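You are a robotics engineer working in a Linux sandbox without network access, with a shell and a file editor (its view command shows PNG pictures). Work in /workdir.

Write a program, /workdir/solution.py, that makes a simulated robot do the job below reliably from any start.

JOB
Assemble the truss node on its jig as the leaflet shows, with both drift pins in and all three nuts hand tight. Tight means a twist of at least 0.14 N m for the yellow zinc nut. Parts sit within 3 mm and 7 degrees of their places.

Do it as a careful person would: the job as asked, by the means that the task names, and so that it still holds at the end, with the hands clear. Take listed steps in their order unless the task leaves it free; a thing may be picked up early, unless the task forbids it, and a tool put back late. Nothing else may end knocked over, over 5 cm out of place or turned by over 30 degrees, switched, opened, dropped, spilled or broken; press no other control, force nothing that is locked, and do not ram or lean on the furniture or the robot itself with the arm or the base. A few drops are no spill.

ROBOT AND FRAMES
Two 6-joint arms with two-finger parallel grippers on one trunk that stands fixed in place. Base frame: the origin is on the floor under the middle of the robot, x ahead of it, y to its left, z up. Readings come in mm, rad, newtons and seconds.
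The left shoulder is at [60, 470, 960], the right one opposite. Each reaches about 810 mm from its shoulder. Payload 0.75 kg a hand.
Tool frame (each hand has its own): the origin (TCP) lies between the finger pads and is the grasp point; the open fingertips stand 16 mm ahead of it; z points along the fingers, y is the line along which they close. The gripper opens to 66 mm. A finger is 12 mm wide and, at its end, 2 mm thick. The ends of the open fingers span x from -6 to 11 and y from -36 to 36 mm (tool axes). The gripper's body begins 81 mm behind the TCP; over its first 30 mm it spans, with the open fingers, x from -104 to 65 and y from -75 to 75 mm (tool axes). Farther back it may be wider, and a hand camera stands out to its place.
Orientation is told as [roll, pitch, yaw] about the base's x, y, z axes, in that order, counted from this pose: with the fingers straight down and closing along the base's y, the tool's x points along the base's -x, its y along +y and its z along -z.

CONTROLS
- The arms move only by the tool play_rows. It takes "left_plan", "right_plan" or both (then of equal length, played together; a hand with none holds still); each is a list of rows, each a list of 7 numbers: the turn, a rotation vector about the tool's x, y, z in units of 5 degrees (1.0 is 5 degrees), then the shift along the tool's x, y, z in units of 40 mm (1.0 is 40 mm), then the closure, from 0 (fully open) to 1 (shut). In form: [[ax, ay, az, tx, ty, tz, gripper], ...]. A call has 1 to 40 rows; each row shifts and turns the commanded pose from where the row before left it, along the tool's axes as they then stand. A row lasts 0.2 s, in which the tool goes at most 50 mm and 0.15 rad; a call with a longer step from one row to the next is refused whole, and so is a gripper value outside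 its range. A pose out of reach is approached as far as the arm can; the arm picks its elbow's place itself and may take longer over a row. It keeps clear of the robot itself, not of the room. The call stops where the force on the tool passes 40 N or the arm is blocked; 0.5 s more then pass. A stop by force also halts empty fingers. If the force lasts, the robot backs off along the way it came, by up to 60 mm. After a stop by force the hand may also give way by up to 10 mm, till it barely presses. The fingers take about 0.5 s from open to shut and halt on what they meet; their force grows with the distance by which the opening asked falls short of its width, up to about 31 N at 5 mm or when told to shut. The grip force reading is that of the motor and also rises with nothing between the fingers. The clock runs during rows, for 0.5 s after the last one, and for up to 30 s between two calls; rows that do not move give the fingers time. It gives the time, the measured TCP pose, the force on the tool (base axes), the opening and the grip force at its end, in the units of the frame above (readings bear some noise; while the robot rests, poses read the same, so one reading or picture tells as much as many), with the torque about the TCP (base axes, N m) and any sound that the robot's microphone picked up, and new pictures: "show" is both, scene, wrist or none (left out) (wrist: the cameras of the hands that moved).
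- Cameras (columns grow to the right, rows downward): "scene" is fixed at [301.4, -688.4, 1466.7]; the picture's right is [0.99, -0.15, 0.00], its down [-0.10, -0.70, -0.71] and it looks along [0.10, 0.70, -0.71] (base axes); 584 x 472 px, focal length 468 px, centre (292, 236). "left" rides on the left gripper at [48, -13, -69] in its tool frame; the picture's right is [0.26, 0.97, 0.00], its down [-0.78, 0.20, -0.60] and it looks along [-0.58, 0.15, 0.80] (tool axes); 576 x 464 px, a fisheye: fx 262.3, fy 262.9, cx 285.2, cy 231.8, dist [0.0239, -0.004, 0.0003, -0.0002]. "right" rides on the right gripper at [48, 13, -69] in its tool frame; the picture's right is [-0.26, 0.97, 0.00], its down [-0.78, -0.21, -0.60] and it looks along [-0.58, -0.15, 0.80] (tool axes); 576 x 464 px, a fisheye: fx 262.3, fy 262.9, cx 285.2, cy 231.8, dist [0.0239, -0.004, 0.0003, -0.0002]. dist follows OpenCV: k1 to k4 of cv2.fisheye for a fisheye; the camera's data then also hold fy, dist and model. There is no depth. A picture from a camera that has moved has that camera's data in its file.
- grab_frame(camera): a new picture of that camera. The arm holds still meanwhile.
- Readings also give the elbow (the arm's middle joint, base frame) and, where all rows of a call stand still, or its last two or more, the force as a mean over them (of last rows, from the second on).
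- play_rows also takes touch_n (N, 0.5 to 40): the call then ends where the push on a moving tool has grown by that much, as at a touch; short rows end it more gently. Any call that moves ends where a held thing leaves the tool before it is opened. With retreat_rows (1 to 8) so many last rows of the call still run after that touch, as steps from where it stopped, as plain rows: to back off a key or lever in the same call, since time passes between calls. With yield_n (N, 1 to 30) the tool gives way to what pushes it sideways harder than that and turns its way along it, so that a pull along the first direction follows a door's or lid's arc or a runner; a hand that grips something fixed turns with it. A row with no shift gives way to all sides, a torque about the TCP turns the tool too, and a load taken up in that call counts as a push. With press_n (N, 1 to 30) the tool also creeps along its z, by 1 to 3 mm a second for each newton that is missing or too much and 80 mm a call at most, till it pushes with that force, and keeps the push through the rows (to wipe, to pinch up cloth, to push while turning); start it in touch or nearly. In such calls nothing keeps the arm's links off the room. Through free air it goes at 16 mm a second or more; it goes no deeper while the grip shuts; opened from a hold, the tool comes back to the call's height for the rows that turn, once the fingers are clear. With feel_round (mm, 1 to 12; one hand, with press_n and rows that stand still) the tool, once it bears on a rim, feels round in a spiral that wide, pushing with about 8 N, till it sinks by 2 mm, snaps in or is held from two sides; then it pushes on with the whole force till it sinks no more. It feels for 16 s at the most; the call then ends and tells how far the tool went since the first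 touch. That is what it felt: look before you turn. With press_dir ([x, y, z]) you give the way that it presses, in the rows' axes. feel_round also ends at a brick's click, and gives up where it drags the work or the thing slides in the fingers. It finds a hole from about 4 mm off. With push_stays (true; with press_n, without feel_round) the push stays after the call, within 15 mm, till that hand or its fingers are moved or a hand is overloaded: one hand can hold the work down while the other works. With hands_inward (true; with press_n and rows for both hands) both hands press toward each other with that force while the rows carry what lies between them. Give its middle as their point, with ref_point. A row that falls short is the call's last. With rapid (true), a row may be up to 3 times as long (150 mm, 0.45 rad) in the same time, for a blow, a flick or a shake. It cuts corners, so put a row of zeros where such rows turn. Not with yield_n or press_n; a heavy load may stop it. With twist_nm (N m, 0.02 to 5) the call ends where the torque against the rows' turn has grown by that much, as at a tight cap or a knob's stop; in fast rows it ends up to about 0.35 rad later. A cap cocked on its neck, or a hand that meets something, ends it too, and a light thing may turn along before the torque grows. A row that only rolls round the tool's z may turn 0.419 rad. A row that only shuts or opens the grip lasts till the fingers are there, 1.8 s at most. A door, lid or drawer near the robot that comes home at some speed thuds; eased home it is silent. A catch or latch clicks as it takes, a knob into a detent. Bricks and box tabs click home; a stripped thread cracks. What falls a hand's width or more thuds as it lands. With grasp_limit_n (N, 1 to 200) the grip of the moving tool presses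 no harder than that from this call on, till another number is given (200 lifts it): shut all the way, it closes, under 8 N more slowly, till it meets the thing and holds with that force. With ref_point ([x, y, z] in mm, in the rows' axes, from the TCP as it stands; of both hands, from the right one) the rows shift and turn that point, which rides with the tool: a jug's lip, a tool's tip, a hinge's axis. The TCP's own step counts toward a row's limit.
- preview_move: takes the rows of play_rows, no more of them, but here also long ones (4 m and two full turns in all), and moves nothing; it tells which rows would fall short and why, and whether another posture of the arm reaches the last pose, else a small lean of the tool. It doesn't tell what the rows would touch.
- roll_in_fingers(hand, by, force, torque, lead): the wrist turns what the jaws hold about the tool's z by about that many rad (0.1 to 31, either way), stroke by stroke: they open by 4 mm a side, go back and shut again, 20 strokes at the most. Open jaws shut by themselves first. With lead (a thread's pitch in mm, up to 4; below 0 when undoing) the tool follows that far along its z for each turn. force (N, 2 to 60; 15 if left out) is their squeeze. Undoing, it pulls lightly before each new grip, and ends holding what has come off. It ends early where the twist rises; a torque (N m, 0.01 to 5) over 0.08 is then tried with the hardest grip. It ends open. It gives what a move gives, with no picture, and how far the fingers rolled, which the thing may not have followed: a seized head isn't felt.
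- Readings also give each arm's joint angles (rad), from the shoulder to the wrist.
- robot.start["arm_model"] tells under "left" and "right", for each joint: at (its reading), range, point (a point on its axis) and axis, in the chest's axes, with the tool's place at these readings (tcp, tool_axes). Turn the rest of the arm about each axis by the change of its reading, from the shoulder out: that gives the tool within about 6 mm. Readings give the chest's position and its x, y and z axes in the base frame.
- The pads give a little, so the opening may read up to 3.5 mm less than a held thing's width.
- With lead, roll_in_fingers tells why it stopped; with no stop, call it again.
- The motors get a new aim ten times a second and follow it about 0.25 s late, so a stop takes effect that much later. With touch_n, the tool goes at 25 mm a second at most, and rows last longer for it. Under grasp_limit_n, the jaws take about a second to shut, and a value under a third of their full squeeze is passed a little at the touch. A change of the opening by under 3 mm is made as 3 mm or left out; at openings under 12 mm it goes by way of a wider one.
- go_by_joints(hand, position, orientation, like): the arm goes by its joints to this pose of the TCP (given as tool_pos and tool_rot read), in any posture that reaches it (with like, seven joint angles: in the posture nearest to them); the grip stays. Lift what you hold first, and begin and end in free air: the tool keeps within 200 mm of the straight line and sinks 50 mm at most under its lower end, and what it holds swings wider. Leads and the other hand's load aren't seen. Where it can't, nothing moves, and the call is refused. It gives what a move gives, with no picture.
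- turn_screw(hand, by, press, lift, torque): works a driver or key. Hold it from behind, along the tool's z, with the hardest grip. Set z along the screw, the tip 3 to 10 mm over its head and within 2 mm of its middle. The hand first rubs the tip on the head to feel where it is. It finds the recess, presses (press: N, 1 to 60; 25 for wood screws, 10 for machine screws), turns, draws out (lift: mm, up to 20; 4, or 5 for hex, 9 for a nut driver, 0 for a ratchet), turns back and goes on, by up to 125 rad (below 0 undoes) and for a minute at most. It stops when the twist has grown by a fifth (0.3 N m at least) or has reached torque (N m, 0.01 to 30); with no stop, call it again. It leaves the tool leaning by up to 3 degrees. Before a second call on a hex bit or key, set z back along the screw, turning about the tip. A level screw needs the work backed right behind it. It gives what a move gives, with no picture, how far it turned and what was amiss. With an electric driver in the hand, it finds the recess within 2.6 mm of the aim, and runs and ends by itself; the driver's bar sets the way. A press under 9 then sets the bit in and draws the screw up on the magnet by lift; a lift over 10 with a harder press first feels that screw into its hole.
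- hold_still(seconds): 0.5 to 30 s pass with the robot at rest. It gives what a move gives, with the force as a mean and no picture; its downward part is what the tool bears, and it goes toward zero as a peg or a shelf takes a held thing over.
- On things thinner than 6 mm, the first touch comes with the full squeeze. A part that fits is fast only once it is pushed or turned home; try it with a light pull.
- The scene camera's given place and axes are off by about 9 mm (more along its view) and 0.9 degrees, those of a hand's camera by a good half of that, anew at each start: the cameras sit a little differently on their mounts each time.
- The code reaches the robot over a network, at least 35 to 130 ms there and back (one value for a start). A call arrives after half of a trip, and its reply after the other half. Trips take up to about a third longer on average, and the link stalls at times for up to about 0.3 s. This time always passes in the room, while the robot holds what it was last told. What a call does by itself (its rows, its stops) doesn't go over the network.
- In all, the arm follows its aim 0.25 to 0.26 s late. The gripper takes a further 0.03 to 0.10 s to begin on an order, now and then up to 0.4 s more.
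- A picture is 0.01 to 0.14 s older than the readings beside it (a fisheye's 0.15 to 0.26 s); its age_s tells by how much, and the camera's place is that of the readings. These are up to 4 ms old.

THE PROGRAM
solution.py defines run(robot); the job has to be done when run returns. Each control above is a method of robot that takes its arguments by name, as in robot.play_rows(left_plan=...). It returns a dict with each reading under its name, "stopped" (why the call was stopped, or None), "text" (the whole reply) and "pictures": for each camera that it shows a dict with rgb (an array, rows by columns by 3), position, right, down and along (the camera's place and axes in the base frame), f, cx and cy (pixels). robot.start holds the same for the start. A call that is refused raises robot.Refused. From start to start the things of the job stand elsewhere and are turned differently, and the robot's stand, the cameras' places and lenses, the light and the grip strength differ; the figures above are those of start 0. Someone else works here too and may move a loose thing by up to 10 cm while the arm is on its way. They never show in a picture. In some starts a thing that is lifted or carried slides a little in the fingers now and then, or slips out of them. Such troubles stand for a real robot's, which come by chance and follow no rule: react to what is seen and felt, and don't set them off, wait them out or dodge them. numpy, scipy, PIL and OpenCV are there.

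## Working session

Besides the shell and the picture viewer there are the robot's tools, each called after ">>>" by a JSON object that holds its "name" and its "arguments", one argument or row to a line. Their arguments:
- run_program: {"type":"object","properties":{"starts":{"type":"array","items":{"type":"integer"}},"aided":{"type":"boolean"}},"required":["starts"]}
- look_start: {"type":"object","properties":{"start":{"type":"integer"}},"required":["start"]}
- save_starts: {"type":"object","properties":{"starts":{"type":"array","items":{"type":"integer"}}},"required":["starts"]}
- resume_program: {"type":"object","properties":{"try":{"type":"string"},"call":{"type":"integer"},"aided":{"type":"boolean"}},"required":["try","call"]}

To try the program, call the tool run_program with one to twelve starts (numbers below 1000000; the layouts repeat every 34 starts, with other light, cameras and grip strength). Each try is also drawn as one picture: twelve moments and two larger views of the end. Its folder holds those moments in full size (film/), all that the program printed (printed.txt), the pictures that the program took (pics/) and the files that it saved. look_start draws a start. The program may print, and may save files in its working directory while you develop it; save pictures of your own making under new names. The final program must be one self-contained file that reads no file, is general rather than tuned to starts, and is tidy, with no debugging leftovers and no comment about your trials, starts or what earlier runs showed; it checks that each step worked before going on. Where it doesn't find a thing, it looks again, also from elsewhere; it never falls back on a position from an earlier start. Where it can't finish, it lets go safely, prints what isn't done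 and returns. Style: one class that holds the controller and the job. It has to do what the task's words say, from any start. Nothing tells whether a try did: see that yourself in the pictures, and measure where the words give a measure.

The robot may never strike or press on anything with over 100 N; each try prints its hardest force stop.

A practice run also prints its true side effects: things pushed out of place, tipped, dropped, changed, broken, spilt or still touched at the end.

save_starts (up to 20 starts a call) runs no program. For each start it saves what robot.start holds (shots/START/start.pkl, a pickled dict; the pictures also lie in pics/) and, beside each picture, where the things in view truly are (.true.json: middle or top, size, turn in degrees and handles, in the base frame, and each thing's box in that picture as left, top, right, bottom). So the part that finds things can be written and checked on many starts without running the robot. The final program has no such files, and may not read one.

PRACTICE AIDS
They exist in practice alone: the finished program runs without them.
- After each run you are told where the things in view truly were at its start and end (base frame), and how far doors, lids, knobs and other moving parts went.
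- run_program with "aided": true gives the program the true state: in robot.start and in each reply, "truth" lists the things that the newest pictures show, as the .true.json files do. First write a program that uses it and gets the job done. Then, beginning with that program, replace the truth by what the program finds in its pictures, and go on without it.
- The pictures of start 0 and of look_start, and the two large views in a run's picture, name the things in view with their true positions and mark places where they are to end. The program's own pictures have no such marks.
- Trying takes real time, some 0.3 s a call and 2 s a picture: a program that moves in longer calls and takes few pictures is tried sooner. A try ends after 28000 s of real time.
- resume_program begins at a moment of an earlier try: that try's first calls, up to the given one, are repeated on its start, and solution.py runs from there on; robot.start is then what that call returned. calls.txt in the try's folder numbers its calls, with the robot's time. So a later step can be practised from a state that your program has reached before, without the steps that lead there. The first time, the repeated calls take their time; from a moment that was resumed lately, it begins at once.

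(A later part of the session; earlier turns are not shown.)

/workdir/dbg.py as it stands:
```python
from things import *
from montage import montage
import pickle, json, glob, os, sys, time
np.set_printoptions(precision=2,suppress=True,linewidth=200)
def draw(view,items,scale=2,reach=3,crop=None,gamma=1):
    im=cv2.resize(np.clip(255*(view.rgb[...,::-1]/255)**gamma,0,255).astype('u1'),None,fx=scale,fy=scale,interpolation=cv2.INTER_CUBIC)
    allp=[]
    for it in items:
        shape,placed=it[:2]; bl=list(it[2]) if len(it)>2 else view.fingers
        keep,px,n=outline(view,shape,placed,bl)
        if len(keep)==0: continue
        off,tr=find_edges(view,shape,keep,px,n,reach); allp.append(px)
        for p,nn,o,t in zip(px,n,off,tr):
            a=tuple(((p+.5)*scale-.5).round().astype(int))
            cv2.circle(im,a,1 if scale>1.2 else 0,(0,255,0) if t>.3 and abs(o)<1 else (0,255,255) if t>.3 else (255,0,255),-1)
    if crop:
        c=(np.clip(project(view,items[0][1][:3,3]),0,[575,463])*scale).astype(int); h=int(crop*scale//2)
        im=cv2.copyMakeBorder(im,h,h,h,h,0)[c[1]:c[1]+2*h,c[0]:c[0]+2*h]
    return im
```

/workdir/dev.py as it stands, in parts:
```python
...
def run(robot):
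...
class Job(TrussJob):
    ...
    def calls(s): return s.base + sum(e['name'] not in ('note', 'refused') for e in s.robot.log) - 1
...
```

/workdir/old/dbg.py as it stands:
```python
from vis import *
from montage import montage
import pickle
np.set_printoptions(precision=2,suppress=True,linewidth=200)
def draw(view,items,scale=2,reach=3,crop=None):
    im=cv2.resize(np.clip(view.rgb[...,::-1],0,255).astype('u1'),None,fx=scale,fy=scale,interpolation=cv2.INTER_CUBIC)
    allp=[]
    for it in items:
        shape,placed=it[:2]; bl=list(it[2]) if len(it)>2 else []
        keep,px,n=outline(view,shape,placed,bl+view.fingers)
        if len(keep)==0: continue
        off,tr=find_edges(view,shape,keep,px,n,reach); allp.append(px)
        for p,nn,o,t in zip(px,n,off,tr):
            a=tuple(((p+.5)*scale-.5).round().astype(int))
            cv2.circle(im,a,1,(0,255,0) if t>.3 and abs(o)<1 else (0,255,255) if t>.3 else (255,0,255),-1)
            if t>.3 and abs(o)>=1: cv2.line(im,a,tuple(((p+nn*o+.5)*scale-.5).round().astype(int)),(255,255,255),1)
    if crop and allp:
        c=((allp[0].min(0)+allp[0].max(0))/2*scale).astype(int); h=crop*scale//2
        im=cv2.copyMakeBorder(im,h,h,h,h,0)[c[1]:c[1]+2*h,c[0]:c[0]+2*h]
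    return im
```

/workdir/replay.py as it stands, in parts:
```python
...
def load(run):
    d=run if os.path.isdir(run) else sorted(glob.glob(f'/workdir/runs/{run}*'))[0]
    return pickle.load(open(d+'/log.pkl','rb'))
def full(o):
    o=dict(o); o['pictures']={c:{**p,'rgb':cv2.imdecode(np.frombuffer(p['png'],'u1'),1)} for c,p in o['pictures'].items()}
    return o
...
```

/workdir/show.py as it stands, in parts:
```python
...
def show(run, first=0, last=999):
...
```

>>> {"name": "run_program", "arguments": {
  "starts": [182,183,184,185,186,187,188,189,190,191,192,193]
}}

```text
start 182: the program ran to its end; ended at 1586 s after 765 calls; force stops 0; side effects: none; picture: runs/042_start182/film.png
truly, at the start (base frame, mm): long flat brace middle [468.0, 324.0, 765.0], turned -95.0 degrees; short flat brace middle [553.0, 317.0, 765.0], turned -95.0 degrees; tube strut middle [699.0, 339.0, 761.0], turned -31.0 degrees; drift pin middle [539.0, -322.0, 792.0], turned -92.0 degrees; drift pin middle [537.0, -402.0, 792.0], turned -92.0 degrees; large washer middle [455.0, -301.0, 759.0], turned -92.0 degrees; large washer middle [453.0, -359.0, 759.0], turned -92.0 degrees; large washer middle [452.0, -417.0, 759.0], turned -92.0 degrees; yellow zinc nut middle [342.0, -45.0, 745.0], turned -164.0 degrees; yellow zinc nut middle [560.0, -71.0, 757.0], turned -136.0 degrees; yellow zinc nut middle [753.0, -416.0, 745.0], turned 143.0 degrees; brace rest middle [553.0, 317.0, 750.0], turned -95.0 degrees; fixings holder middle [456.0, -359.0, 760.0], turned -92.0 degrees
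truly, at the end (base frame, mm): long flat brace middle [523.0, 93.0, 780.0], turned -136.0 degrees; short flat brace middle [513.0, -123.0, 780.0], turned 135.0 degrees; tube strut middle [544.0, -20.0, 780.0], turned -90.0 degrees; drift pin middle [571.0, 138.0, 795.0], turned -107.0 degrees; drift pin middle [549.0, -158.0, 795.0], turned -69.0 degrees; large washer middle [486.0, -20.0, 785.0], turned -114.0 degrees; large washer middle [477.0, 48.0, 785.0], turned -112.0 degrees; large washer middle [478.0, -87.0, 785.0], turned -113.0 degrees; yellow zinc nut middle [477.0, 47.0, 792.0], turned -104.0 degrees; yellow zinc nut middle [485.0, -20.0, 792.0], turned -137.0 degrees; yellow zinc nut middle [477.0, -87.0, 792.0], turned 120.0 degrees; fixings holder middle [456.0, -359.0, 760.0], turned -92.0 degrees; brace rest middle [553.0, 317.0, 750.0], turned -95.0 degrees
twist 0.34
twist 0.33
twist 0.43
The truss node is assembled.

start 183: the program ran to its end; ended at 1553 s after 697 calls; force stops 0; side effects: none; picture: runs/042_start183/film.png
truly, at the start (base frame, mm): long flat brace middle [328.0, 421.0, 765.0], turned -100.0 degrees; short flat brace middle [412.0, 406.0, 765.0], turned -100.0 degrees; tube strut middle [596.0, 442.0, 759.0], turned 55.0 degrees; drift pin middle [559.0, -185.0, 792.0], turned -91.0 degrees; drift pin middle [557.0, -265.0, 792.0], turned -91.0 degrees; large washer middle [475.0, -165.0, 759.0], turned -91.0 degrees; large washer middle [473.0, -223.0, 759.0], turned -91.0 degrees; large washer middle [472.0, -281.0, 759.0], turned -91.0 degrees; yellow zinc nut middle [606.0, -396.0, 745.0], turned -108.0 degrees; yellow zinc nut middle [347.0, -380.0, 745.0], turned 151.0 degrees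; yellow zinc nut middle [291.0, -269.0, 745.0], turned -148.0 degrees; brace rest middle [412.0, 406.0, 750.0], turned -100.0 degrees; fixings holder middle [476.0, -223.0, 760.0], turned -91.0 degrees; truss node leaflet middle [767.0, 91.0, 873.0], turned -91.0 degrees
truly, at the end (base frame, mm): long flat brace middle [473.0, 193.0, 780.0], turned 44.0 degrees; short flat brace middle [463.0, -23.0, 780.0], turned -45.0 degrees; tube strut middle [495.0, 80.0, 780.0], turned -91.0 degrees; drift pin middle [519.0, 239.0, 794.0], turned -138.0 degrees; drift pin middle [498.0, -58.0, 795.0], turned -60.0 degrees; large washer middle [435.0, 81.0, 785.0], turned -143.0 degrees; large washer middle [427.0, 147.0, 785.0], turned -158.0 degrees; large washer middle [428.0, 13.0, 785.0], turned -101.0 degrees; yellow zinc nut middle [435.0, 80.0, 792.0], turned -72.0 degrees; yellow zinc nut middle [427.0, 13.0, 792.0], turned -83.0 degrees; yellow zinc nut middle [427.0, 147.0, 792.0], turned -137.0 degrees; brace rest middle [412.0, 406.0, 750.0], turned -100.0 degrees; fixings holder middle [476.0, -223.0, 760.0], turned -91.0 degrees
the right arm was stopped in row 7 (right hand): the held thing left the tool; the commanded pose is now the measured one
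twist 0.51
twist 0.41
twist 0.37
The truss node is assembled.

start 184: the program ran to its end; ended at 1544 s after 695 calls; force stops 0; side effects: none; picture: runs/042_start184/film.png
truly, at the start (base frame, mm): long flat brace middle [402.0, 428.0, 765.0], turned -83.0 degrees; short flat brace middle [486.0, 439.0, 765.0], turned -83.0 degrees; tube strut middle [614.0, 482.0, 764.0], turned -105.0 degrees; drift pin middle [616.0, -214.0, 792.0], turned -80.0 degrees; drift pin middle [629.0, -293.0, 792.0], turned -80.0 degrees; large washer middle [529.0, -211.0, 759.0], turned -80.0 degrees; large washer middle [539.0, -268.0, 759.0], turned -80.0 degrees; large washer middle [549.0, -325.0, 759.0], turned -80.0 degrees; yellow zinc nut middle [497.0, -38.0, 757.0], turned 7.0 degrees; yellow zinc nut middle [326.0, -120.0, 745.0], turned -83.0 degrees; yellow zinc nut middle [339.0, -44.0, 745.0], turned -10.0 degrees; fixings holder middle [541.0, -268.0, 760.0], turned -80.0 degrees; brace rest middle [486.0, 439.0, 750.0], turned -83.0 degrees
truly, at the end (base frame, mm): long flat brace middle [524.0, 193.0, 780.0], turned 45.0 degrees; short flat brace middle [513.0, -23.0, 780.0], turned -45.0 degrees; tube strut middle [546.0, 81.0, 780.0], turned -90.0 degrees; drift pin middle [570.0, 239.0, 795.0], turned -100.0 degrees; drift pin middle [548.0, -58.0, 795.0], turned -55.0 degrees; large washer middle [485.0, 81.0, 785.0], turned -87.0 degrees; large washer middle [478.0, 147.0, 785.0], turned 173.0 degrees; large washer middle [478.0, 13.0, 785.0], turned -116.0 degrees; yellow zinc nut middle [485.0, 80.0, 792.0], turned 9.0 degrees; yellow zinc nut middle [477.0, 13.0, 792.0], turned 155.0 degrees; yellow zinc nut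 middle [477.0, 147.0, 792.0], turned 26.0 degrees; brace rest middle [486.0, 439.0, 750.0], turned -83.0 degrees; fixings holder middle [542.0, -267.0, 760.0], turned -80.0 degrees
twist 0.44
twist 0.4
twist 0.38
The truss node is assembled.

start 185: the program ran to its end; ended at 1742 s after 807 calls; force stops 0; side effects: none; picture: runs/042_start185/film.png
truly, at the start (base frame, mm): long flat brace middle [471.0, 292.0, 765.0], turned -80.0 degrees; short flat brace middle [555.0, 307.0, 765.0], turned -80.0 degrees; tube strut middle [708.0, 439.0, 757.0], turned 28.0 degrees; drift pin middle [595.0, -355.0, 792.0], turned -90.0 degrees; drift pin middle [595.0, -435.0, 792.0], turned -90.0 degrees; large washer middle [510.0, -337.0, 759.0], turned -90.0 degrees; large washer middle [510.0, -395.0, 759.0], turned -90.0 degrees; large washer middle [510.0, -453.0, 759.0], turned -90.0 degrees; yellow zinc nut middle [553.0, -148.0, 757.0], turned 145.0 degrees; yellow zinc nut middle [532.0, -536.0, 745.0], turned -14.0 degrees; yellow zinc nut middle [332.0, -269.0, 745.0], turned 105.0 degrees; brace rest middle [555.0, 307.0, 750.0], turned -80.0 degrees; fixings holder middle [513.0, -395.0, 760.0], turned -90.0 degrees
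truly, at the end (base frame, mm): long flat brace middle [524.0, 44.0, 780.0], turned -135.0 degrees; short flat brace middle [513.0, -173.0, 780.0], turned 135.0 degrees; tube strut middle [545.0, -69.0, 780.0], turned 90.0 degrees; drift pin middle [571.0, 91.0, 795.0], turned 31.0 degrees; drift pin middle [548.0, -208.0, 795.0], turned -60.0 degrees; large washer middle [485.0, -69.0, 785.0], turned -112.0 degrees; large washer middle [478.0, -2.0, 785.0], turned -114.0 degrees; large washer middle [477.0, -137.0, 785.0], turned -118.0 degrees; yellow zinc nut middle [485.0, -70.0, 792.0], turned 131.0 degrees; yellow zinc nut middle [477.0, -137.0, 792.0], turned -9.0 degrees; yellow zinc nut middle [477.0, -3.0, 792.0], turned -157.0 degrees; fixings holder middle [513.0, -395.0, 760.0], turned -90.0 degrees; brace rest middle [555.0, 307.0, 750.0], turned -80.0 degrees
twist 0.43
twist 0.11
twist 0.39
twist 0.04
twist 0.03
twist 0.02
twist 0.49
The truss node is assembled.

start 186: the program ran to its end; ended at 1453 s after 626 calls; force stops 0; side effects: none; picture: runs/042_start186/film.png
truly, at the start (base frame, mm): long flat brace middle [334.0, 379.0, 765.0], turned -77.0 degrees; short flat brace middle [417.0, 398.0, 765.0], turned -77.0 degrees; tube strut middle [578.0, 374.0, 757.0], turned -23.0 degrees; drift pin middle [586.0, -196.0, 792.0], turned -96.0 degrees; drift pin middle [578.0, -275.0, 792.0], turned -96.0 degrees; large washer middle [504.0, -169.0, 759.0], turned -96.0 degrees; large washer middle [498.0, -226.0, 759.0], turned -96.0 degrees; large washer middle [491.0, -284.0, 759.0], turned -96.0 degrees; yellow zinc nut middle [619.0, 130.0, 745.0], turned -170.0 degrees; yellow zinc nut middle [545.0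, 8.0, 757.0], turned 169.0 degrees; yellow zinc nut middle [330.0, -248.0, 745.0], turned 113.0 degrees; brace rest middle [417.0, 398.0, 750.0], turned -77.0 degrees
truly, at the end (base frame, mm): long flat brace middle [474.0, 193.0, 780.0], turned 45.0 degrees; short flat brace middle [463.0, -23.0, 780.0], turned -45.0 degrees; tube strut middle [496.0, 79.0, 780.0], turned -90.0 degrees; drift pin middle [519.0, 239.0, 795.0], turned -166.0 degrees; drift pin middle [500.0, -57.0, 795.0], turned -72.0 degrees; large washer middle [435.0, 81.0, 785.0], turned -94.0 degrees; large washer middle [428.0, 147.0, 785.0], turned -70.0 degrees; large washer middle [427.0, 13.0, 785.0], turned -104.0 degrees; yellow zinc nut middle [435.0, 80.0, 792.0], turned -170.0 degrees; yellow zinc nut middle [427.0, 147.0, 792.0], turned 124.0 degrees; yellow zinc nut middle [427.0, 13.0, 792.0], turned -142.0 degrees; brace rest middle [417.0, 398.0, 750.0], turned -77.0 degrees; fixings holder middle [500.0, -227.0, 760.0], turned -96.0 degrees
twist 0.48
twist 0.46
twist 0.32
The truss node is assembled.

start 187: the program ran to its end; ended at 1442 s after 644 calls; force stops 0; side effects: none; picture: runs/042_start187/film.png
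truly, at the start (base frame, mm): long flat brace middle [351.0, 312.0, 765.0], turned -80.0 degrees; short flat brace middle [435.0, 326.0, 765.0], turned -80.0 degrees; tube strut middle [688.0, 411.0, 757.0], turned 173.0 degrees; drift pin middle [615.0, -324.0, 792.0], turned -109.0 degrees; drift pin middle [589.0, -399.0, 792.0], turned -109.0 degrees; large washer middle [540.0, -279.0, 759.0], turned -109.0 degrees; large washer middle [522.0, -334.0, 759.0], turned -109.0 degrees; large washer middle [503.0, -389.0, 759.0], turned -109.0 degrees; yellow zinc nut middle [607.0, -76.0, 745.0], turned -142.0 degrees; yellow zinc nut middle [300.0, -385.0, 745.0], turned 64.0 degrees; yellow zinc nut middle [353.0, -253.0, 745.0], turned 55.0 degrees; fixings holder middle [524.0, -335.0, 760.0], turned -109.0 degrees; brace rest middle [435.0, 326.0, 750.0], turned -80.0 degrees
truly, at the end (base frame, mm): long flat brace middle [474.0, 93.0, 780.0], turned 45.0 degrees; short flat brace middle [463.0, -123.0, 780.0], turned 135.0 degrees; tube strut middle [496.0, -19.0, 780.0], turned -90.0 degrees; drift pin middle [521.0, 140.0, 795.0], turned 6.0 degrees; drift pin middle [499.0, -158.0, 795.0], turned -87.0 degrees; large washer middle [435.0, -20.0, 785.0], turned -113.0 degrees; large washer middle [428.0, 48.0, 785.0], turned -112.0 degrees; large washer middle [428.0, -87.0, 785.0], turned -119.0 degrees; yellow zinc nut middle [427.0, 47.0, 792.0], turned -96.0 degrees; yellow zinc nut middle [427.0, -87.0, 792.0], turned 35.0 degrees; yellow zinc nut middle [435.0, -20.0, 792.0], turned 67.0 degrees; brace rest middle [435.0, 326.0, 750.0], turned -80.0 degrees; fixings holder middle [524.0, -335.0, 760.0], turned -109.0 degrees
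twist 0.45
twist 0.49
twist 0.44
The truss node is assembled.

start 188: the program ran to its end; ended at 1477 s after 606 calls; force stops 0; side effects: none; picture: runs/042_start188/film.png
truly, at the start (base frame, mm): long flat brace middle [366.0, 480.0, 765.0], turned -92.0 degrees; short flat brace middle [451.0, 478.0, 765.0], turned -92.0 degrees; tube strut middle [636.0, 305.0, 757.0], turned 171.0 degrees; drift pin middle [530.0, -180.0, 792.0], turned -82.0 degrees; drift pin middle [542.0, -259.0, 792.0], turned -82.0 degrees; large washer middle [444.0, -175.0, 759.0], turned -82.0 degrees; large washer middle [452.0, -232.0, 759.0], turned -82.0 degrees; large washer middle [461.0, -290.0, 759.0], turned -82.0 degrees; yellow zinc nut middle [394.0, -97.0, 745.0], turned -145.0 degrees; yellow zinc nut middle [690.0, -220.0, 745.0], turned 102.0 degrees; yellow zinc nut middle [304.0, -79.0, 745.0], turned 153.0 degrees; fixings holder middle [455.0, -232.0, 760.0], turned -82.0 degrees
truly, at the end (base frame, mm): long flat brace middle [474.0, 244.0, 780.0], turned -135.0 degrees; short flat brace middle [463.0, 27.0, 780.0], turned 135.0 degrees; tube strut middle [494.0, 130.0, 780.0], turned -90.0 degrees; drift pin middle [519.0, 289.0, 794.0], turned -18.0 degrees; drift pin middle [498.0, -8.0, 794.0], turned -55.0 degrees; large washer middle [435.0, 129.0, 785.0], turned -83.0 degrees; large washer middle [428.0, 196.0, 785.0], turned -158.0 degrees; large washer middle [428.0, 63.0, 785.0], turned -99.0 degrees; yellow zinc nut middle [427.0, 197.0, 792.0], turned -93.0 degrees; yellow zinc nut middle [427.0, 63.0, 792.0], turned -174.0 degrees; yellow zinc nut middle [435.0, 130.0, 792.0], turned 172.0 degrees; brace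 rest middle [451.0, 478.0, 750.0], turned -92.0 degrees; fixings holder middle [455.0, -232.0, 760.0], turned -82.0 degrees
twist 0.42
twist 0.39
twist 0.39
The truss node is assembled.

start 189: the program ran to its end; ended at 1483 s after 644 calls; force stops 0; side effects: none; picture: runs/042_start189/film.png
truly, at the start (base frame, mm): long flat brace middle [338.0, 449.0, 765.0], turned -102.0 degrees; short flat brace middle [421.0, 431.0, 765.0], turned -102.0 degrees; tube strut middle [678.0, 392.0, 757.0], turned -136.0 degrees; drift pin middle [534.0, -231.0, 792.0], turned -95.0 degrees; drift pin middle [527.0, -311.0, 792.0], turned -95.0 degrees; large washer middle [450.0, -206.0, 759.0], turned -95.0 degrees; large washer middle [446.0, -264.0, 759.0], turned -95.0 degrees; large washer middle [441.0, -321.0, 759.0], turned -95.0 degrees; yellow zinc nut middle [402.0, -114.0, 757.0], turned 150.0 degrees; yellow zinc nut middle [405.0, -200.0, 755.0], turned -14.0 degrees; yellow zinc nut middle [488.0, -99.0, 757.0], turned 169.0 degrees; brace rest middle [421.0, 431.0, 750.0], turned -102.0 degrees; fixings holder middle [448.0, -264.0, 760.0], turned -95.0 degrees
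truly, at the end (base frame, mm): long flat brace middle [474.0, 193.0, 780.0], turned -135.0 degrees; short flat brace middle [463.0, -23.0, 780.0], turned 135.0 degrees; tube strut middle [495.0, 79.0, 780.0], turned -90.0 degrees; drift pin middle [519.0, 239.0, 794.0], turned -127.0 degrees; drift pin middle [498.0, -58.0, 795.0], turned -73.0 degrees; large washer middle [435.0, 81.0, 785.0], turned -121.0 degrees; large washer middle [428.0, 146.0, 785.0], turned -67.0 degrees; large washer middle [428.0, 14.0, 785.0], turned 23.0 degrees; yellow zinc nut middle [427.0, 147.0, 792.0], turned -92.0 degrees; yellow zinc nut middle [427.0, 13.0, 792.0], turned 14.0 degrees; yellow zinc nut middle [435.0, 80.0, 792.0], turned 171.0 degrees; brace rest middle [421.0, 431.0, 750.0], turned -102.0 degrees; fixings holder middle [448.0, -264.0, 760.0], turned -95.0 degrees
twist 0.37
twist 0.4
twist 0.01
twist 0.39
The truss node is assembled.

start 190: the program ran to its end; ended at 1398 s after 611 calls; force stops 0; side effects: none; picture: runs/042_start190/film.png
truly, at the start (base frame, mm): long flat brace middle [327.0, 325.0, 765.0], turned -92.0 degrees; short flat brace middle [411.0, 322.0, 765.0], turned -92.0 degrees; tube strut middle [743.0, 314.0, 757.0], turned 106.0 degrees; drift pin middle [569.0, -337.0, 792.0], turned -97.0 degrees; drift pin middle [560.0, -416.0, 792.0], turned -97.0 degrees; large washer middle [487.0, -309.0, 759.0], turned -97.0 degrees; large washer middle [480.0, -367.0, 759.0], turned -97.0 degrees; large washer middle [474.0, -424.0, 759.0], turned -97.0 degrees; yellow zinc nut middle [618.0, -179.0, 745.0], turned 59.0 degrees; yellow zinc nut middle [496.0, -229.0, 745.0], turned 179.0 degrees;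 yellow zinc nut middle [370.0, -408.0, 755.0], turned 47.0 degrees; brace rest middle [411.0, 322.0, 750.0], turned -92.0 degrees; fixings holder middle [483.0, -367.0, 760.0], turned -97.0 degrees
truly, at the end (base frame, mm): long flat brace middle [473.0, 94.0, 780.0], turned 45.0 degrees; short flat brace middle [462.0, -122.0, 780.0], turned 135.0 degrees; tube strut middle [496.0, -19.0, 780.0], turned -90.0 degrees; drift pin middle [519.0, 139.0, 794.0], turned 31.0 degrees; drift pin middle [497.0, -157.0, 795.0], turned -65.0 degrees; large washer middle [436.0, -20.0, 785.0], turned -115.0 degrees; large washer middle [428.0, 47.0, 785.0], turned -96.0 degrees; large washer middle [427.0, -86.0, 785.0], turned -115.0 degrees; yellow zinc nut middle [427.0, 47.0, 792.0], turned 96.0 degrees; yellow zinc nut middle [435.0, -20.0, 792.0], turned 152.0 degrees; yellow zinc nut middle [427.0, -87.0, 792.0], turned 117.0 degrees; brace rest middle [411.0, 322.0, 750.0], turned -92.0 degrees; fixings holder middle [483.0, -367.0, 760.0], turned -97.0 degrees
twist 0.28
twist 0.03
twist 0.31
twist 0.38
The truss node is assembled.

start 191: the program ran to its end; ended at 1342 s after 611 calls; force stops 1, the hardest at 40 N; side effects: none; picture: runs/042_start191/film.png
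truly, at the start (base frame, mm): long flat brace middle [415.0, 357.0, 765.0], turned -81.0 degrees; short flat brace middle [499.0, 370.0, 765.0], turned -81.0 degrees; tube strut middle [666.0, 468.0, 759.0], turned 120.0 degrees; drift pin middle [579.0, -213.0, 792.0], turned -80.0 degrees; drift pin middle [593.0, -292.0, 792.0], turned -80.0 degrees; large washer middle [492.0, -211.0, 759.0], turned -80.0 degrees; large washer middle [503.0, -268.0, 759.0], turned -80.0 degrees; large washer middle [513.0, -325.0, 759.0], turned -80.0 degrees; yellow zinc nut middle [394.0, -402.0, 745.0], turned -106.0 degrees; yellow zinc nut middle [288.0, -108.0, 745.0], turned 50.0 degrees; yellow zinc nut middle [443.0, -271.0, 755.0], turned 62.0 degrees; fixings holder middle [505.0, -268.0, 760.0], turned -80.0 degrees
truly, at the end (base frame, mm): long flat brace middle [473.0, 143.0, 780.0], turned 45.0 degrees; short flat brace middle [463.0, -73.0, 780.0], turned -44.0 degrees; tube strut middle [496.0, 29.0, 780.0], turned -90.0 degrees; drift pin middle [519.0, 189.0, 794.0], turned -127.0 degrees; drift pin middle [500.0, -107.0, 795.0], turned -52.0 degrees; large washer middle [435.0, 31.0, 785.0], turned -114.0 degrees; large washer middle [428.0, 98.0, 785.0], turned -102.0 degrees; large washer middle [427.0, -36.0, 785.0], turned -104.0 degrees; yellow zinc nut middle [427.0, -37.0, 792.0], turned -106.0 degrees; yellow zinc nut middle [435.0, 30.0, 792.0], turned 129.0 degrees; yellow zinc nut middle [427.0, 97.0, 792.0], turned 153.0 degrees; brace rest middle [499.0, 370.0, 750.0], turned -81.0 degrees; fixings holder middle [505.0, -268.0, 760.0], turned -80.0 degrees
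twist 0.49
the right arm was stopped (right hand): the force on the tool passed its limit at 40 N (the readings are from after the stop); the commanded pose is now the measured one
twist 0.49
twist 0.52
The truss node is assembled.

start 192: the program ran to its end; ended at 1804 s after 775 calls; force stops 0; side effects: none; picture: runs/042_start192/film.png
truly, at the start (base frame, mm): long flat brace middle [534.0, 371.0, 765.0], turned -88.0 degrees; short flat brace middle [619.0, 373.0, 765.0], turned -88.0 degrees; tube strut middle [713.0, 459.0, 765.0], turned -24.0 degrees; drift pin middle [573.0, -268.0, 792.0], turned -74.0 degrees; drift pin middle [596.0, -345.0, 792.0], turned -74.0 degrees; large washer middle [486.0, -275.0, 759.0], turned -74.0 degrees; large washer middle [503.0, -331.0, 759.0], turned -74.0 degrees; large washer middle [519.0, -386.0, 759.0], turned -74.0 degrees; yellow zinc nut middle [575.0, -144.0, 757.0], turned 166.0 degrees; yellow zinc nut middle [726.0, -386.0, 745.0], turned 150.0 degrees; yellow zinc nut middle [346.0, -159.0, 745.0], turned -148.0 degrees; fixings holder middle [505.0, -330.0, 760.0], turned -74.0 degrees; truss node leaflet middle [761.0, 30.0, 873.0], turned -90.0 degrees; brace rest middle [619.0, 373.0, 750.0], turned -88.0 degrees
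truly, at the end (base frame, mm): long flat brace middle [524.0, 143.0, 780.0], turned -135.0 degrees; short flat brace middle [513.0, -73.0, 780.0], turned -45.0 degrees; tube strut middle [545.0, 30.0, 780.0], turned -90.0 degrees; drift pin middle [569.0, 189.0, 794.0], turned -56.0 degrees; drift pin middle [548.0, -108.0, 794.0], turned -60.0 degrees; large washer middle [486.0, 31.0, 785.0], turned -115.0 degrees; large washer middle [476.0, 97.0, 785.0], turned -92.0 degrees; large washer middle [478.0, -37.0, 785.0], turned -24.0 degrees; yellow zinc nut middle [477.0, 97.0, 792.0], turned -52.0 degrees; yellow zinc nut middle [477.0, -37.0, 792.0], turned -136.0 degrees; yellow zinc nut middle [485.0, 30.0, 792.0], turned 153.0 degrees; fixings holder middle [505.0, -330.0, 760.0], turned -74.0 degrees; brace rest middle [619.0, 373.0, 750.0], turned -88.0 degrees
the right arm was stopped in row 6 (right hand): the held thing left the tool; the commanded pose is now the measured one
the right washer didn't go on
the right arm was stopped in row 6 (right hand): the held thing left the tool; the commanded pose is now the measured one
twist 0.27
the left arm was stopped in row 8 (left hand): the held thing left the tool; the commanded pose is now the measured one
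twist 0.36
twist 0.17
twist 0.3
The truss node is assembled.

start 193: the program ran to its end; ended at 1303 s after 574 calls; force stops 0; side effects: none; picture: runs/042_start193/film.png
truly, at the start (base frame, mm): long flat brace middle [324.0, 335.0, 765.0], turned -73.0 degrees; short flat brace middle [405.0, 360.0, 765.0], turned -73.0 degrees; tube strut middle [548.0, 324.0, 765.0], turned -51.0 degrees; drift pin middle [557.0, -258.0, 792.0], turned -83.0 degrees; drift pin middle [567.0, -337.0, 792.0], turned -83.0 degrees; large washer middle [470.0, -251.0, 759.0], turned -83.0 degrees; large washer middle [477.0, -308.0, 759.0], turned -83.0 degrees; large washer middle [485.0, -366.0, 759.0], turned -83.0 degrees; yellow zinc nut middle [578.0, -125.0, 745.0], turned -104.0 degrees; yellow zinc nut middle [328.0, -355.0, 745.0], turned -33.0 degrees; yellow zinc nut middle [300.0, -273.0, 745.0], turned 29.0 degrees; fixings holder middle [480.0, -308.0, 760.0], turned -83.0 degrees; brace rest middle [405.0, 360.0, 750.0], turned -73.0 degrees
truly, at the end (base frame, mm): long flat brace middle [423.0, 143.0, 780.0], turned 45.0 degrees; short flat brace middle [413.0, -73.0, 780.0], turned -45.0 degrees; tube strut middle [444.0, 29.0, 780.0], turned -90.0 degrees; drift pin middle [449.0, -108.0, 795.0], turned -56.0 degrees; large washer middle [385.0, 31.0, 785.0], turned -99.0 degrees; large washer middle [378.0, 98.0, 785.0], turned 112.0 degrees; yellow zinc nut middle [385.0, 30.0, 792.0], turned -31.0 degrees; yellow zinc nut middle [377.0, 97.0, 792.0], turned -6.0 degrees; brace rest middle [405.0, 360.0, 750.0], turned -73.0 degrees; fixings holder middle [480.0, -308.0, 760.0], turned -83.0 degrees
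the left arm was stopped in row 7 (left hand): the held thing left the tool; the commanded pose is now the measured one
the left washer didn't go on
twist 0.52
twist 0.49
twist 0.53
The truss node is assembled.
```

```bash
cd /workdir && python - <<'E'
from replay import *
log=load('042_start191'); calls=[e for e in log if e['name']!='note']
i=next(i for i,e in enumerate(calls) if 'force' in (e.get('o',{}).get('stopped') or ''))
print(i)
import subprocess
print(subprocess.run(f'python show.py 042_start191 {i-14} {i+6} -v -q | cut -c1-200',shell=True,capture_output=True,text=True).stdout)
log=load('042_start193'); calls=[e for e in log if e['name']!='note']
idx=[e['view'] for e in log if e.get('what')=='jig'][-3:]
ims=[next(iter(full(calls[i]['o'])['pictures'].values()))['rgb'] for i in idx[::2]]
cv2.imwrite('tmp/o.png',np.hstack(ims)[...,::-1])
E
```

```text
405
391 go_by_joints hover/travel/set_aim/jump 0 t 772.9 right [325.7, -447.3, 949.0] w 66.0 F [1.4, 0.3, 0.3] 
392 play_rows travel/follow/follow/play 18 t 777.1 right [438.2, -278.3, 811.7] w 66.0 F [-1.2, -2.4, 2.3] 
   jig v393 share 0.34 n 12 change [0. 0. 0.] [0. 0. 0.]
   inspect nut v393 share 0.84 n 74 change [0.14 0.36 0.7 ] at [ 445.07 -270.27  754.92] onjig [  83.86 -300.49   14.86] yaw 151.7 lean 0.0
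   plan nut held False right cost 2.35 -> left nut [67.18 67.18 52.  ] toolz [ 0.44 -0.24 -0.87] took 0.1
394 play_rows go/follow/follow/play 6 t 779.2 right [436.7, -276.9, 791.7] w 29.0 F [-3.4, -2.2, 1.7] 
395 go_by_joints go/follow/follow/jump 0 t 780.0 right [437.9, -277.5, 780.2] w 29.0 F [-2.9, -1.4, 2.8] 
396 play_rows go/follow/follow/play 7 t 782.1 right [439.1, -278.9, 768.4] w 29.0 F [-2.2, -1.1, 2.6] 
397 play_rows move/pick/set_fingers/play 2 t 783.2 right [440.3, -279.1, 768.8] w 18.0 F [-2.3, -0.6, 1.9] 
398 play_rows go/follow/follow/play 7 t 785.2 right [439.5, -277.7, 804.6] w 18.0 F [-0.1, 0.5, -4.1] 
   jig v399 share 0.30 n 9 change [0. 0. 0.] [0. 0. 0.]
   held nut v399 share 0.80 n 56 change [ 0.43 -0.02  0.42] [ 0.33 -0.49 -0.05] w 18.0
   plan nut held True right cost 0.60 -> left nut [67.18 67.18 52.  ] toolz [ 0. -0.  1.] took 0.0
400 go_by_joints place/travel/set_aim/jump 0 t 786.2 right [439.8, -277.9, 805.2] w 18.0 F [0.5, 0.1, -4.7] 
401 play_rows travel/follow/follow/play 29 t 792.6 right [430.2, 91.9, 845.7] w 18.0 F [0.5, 1.7, 2.0] 
   jig v402 share 0.72 n 140 change [-1.44 -0.54 -1.19] [ 0.09 -0.26 -0.02]
   held nut v402 share 0.94 n 66 change [ 0.02 -0.03  0.11] [ 0.08 -0.28  0.12] w 18.0
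403 play_rows go/follow/follow/play 5 t 794.2 right [429.5, 89.3, 831.7] w 18.0 F [-1.2, -1.8, 0.9] 
   jig v404 share 0.69 n 129 change [0.78 0.24 0.89] [-0.07  0.1   0.03]
   held nut v404 share 0.92 n 65 change [-0.02  0.02  0.04] [0.01 0.17 0.06] w 18.0
405 go_by_joints go/follow/follow/jump 0 t 795.6 right [430.1, 90.4, 823.6] w 18.0 F [-0.3, 0.8, -0.4] stopped (right hand): the force on the tool passed its limit at 40 N (the readings are from after
   mishap {}
406 play_rows go/follow/follow/play 7 t 797.6 right [431.4, 93.9, 879.4] w 18.0 F [0.5, 1.5, -2.4] 
== left nut call 406 index 406
   plan nut held True right cost 1.32 -> left nut [67.18 67.18 52.  ] toolz [ 0. -0.  1.] took 0.0
407 go_by_joints place/travel/set_aim/jump 0 t 798.4 right [432.4, 94.7, 883.0] w 18.0 F [4.4, 6.8, 0.9] 
408 play_rows travel/follow/follow/play 8 t 800.5 right [429.1, 88.4, 844.2] w 18.0 F [7.6, 9.9, -2.1] 
   jig v409 share 0.66 n 170 change [ 0.4  -0.21  0.35] [ 0.02  0.06 -0.01]
   held nut v409 share 0.81 n 56 change [-0.45  0.02  0.38] [ 0.22  0.25 -0.04] w 18.0
410 play_rows go/follow/follow/play 5 t 802.2 right [428.3, 90.0, 835.2] w 18.0 F [-5.7, -7.6, 1.0] 
   jig v411 share 0.65 n 162 change [-0.06  0.07 -0.06] [-0.01 -0.01 -0.01]
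   held nut v411 share 0.81 n 55 change [-0.19  0.02  0.36] [ 0.32  0.16 -0.06] w 18.0
```

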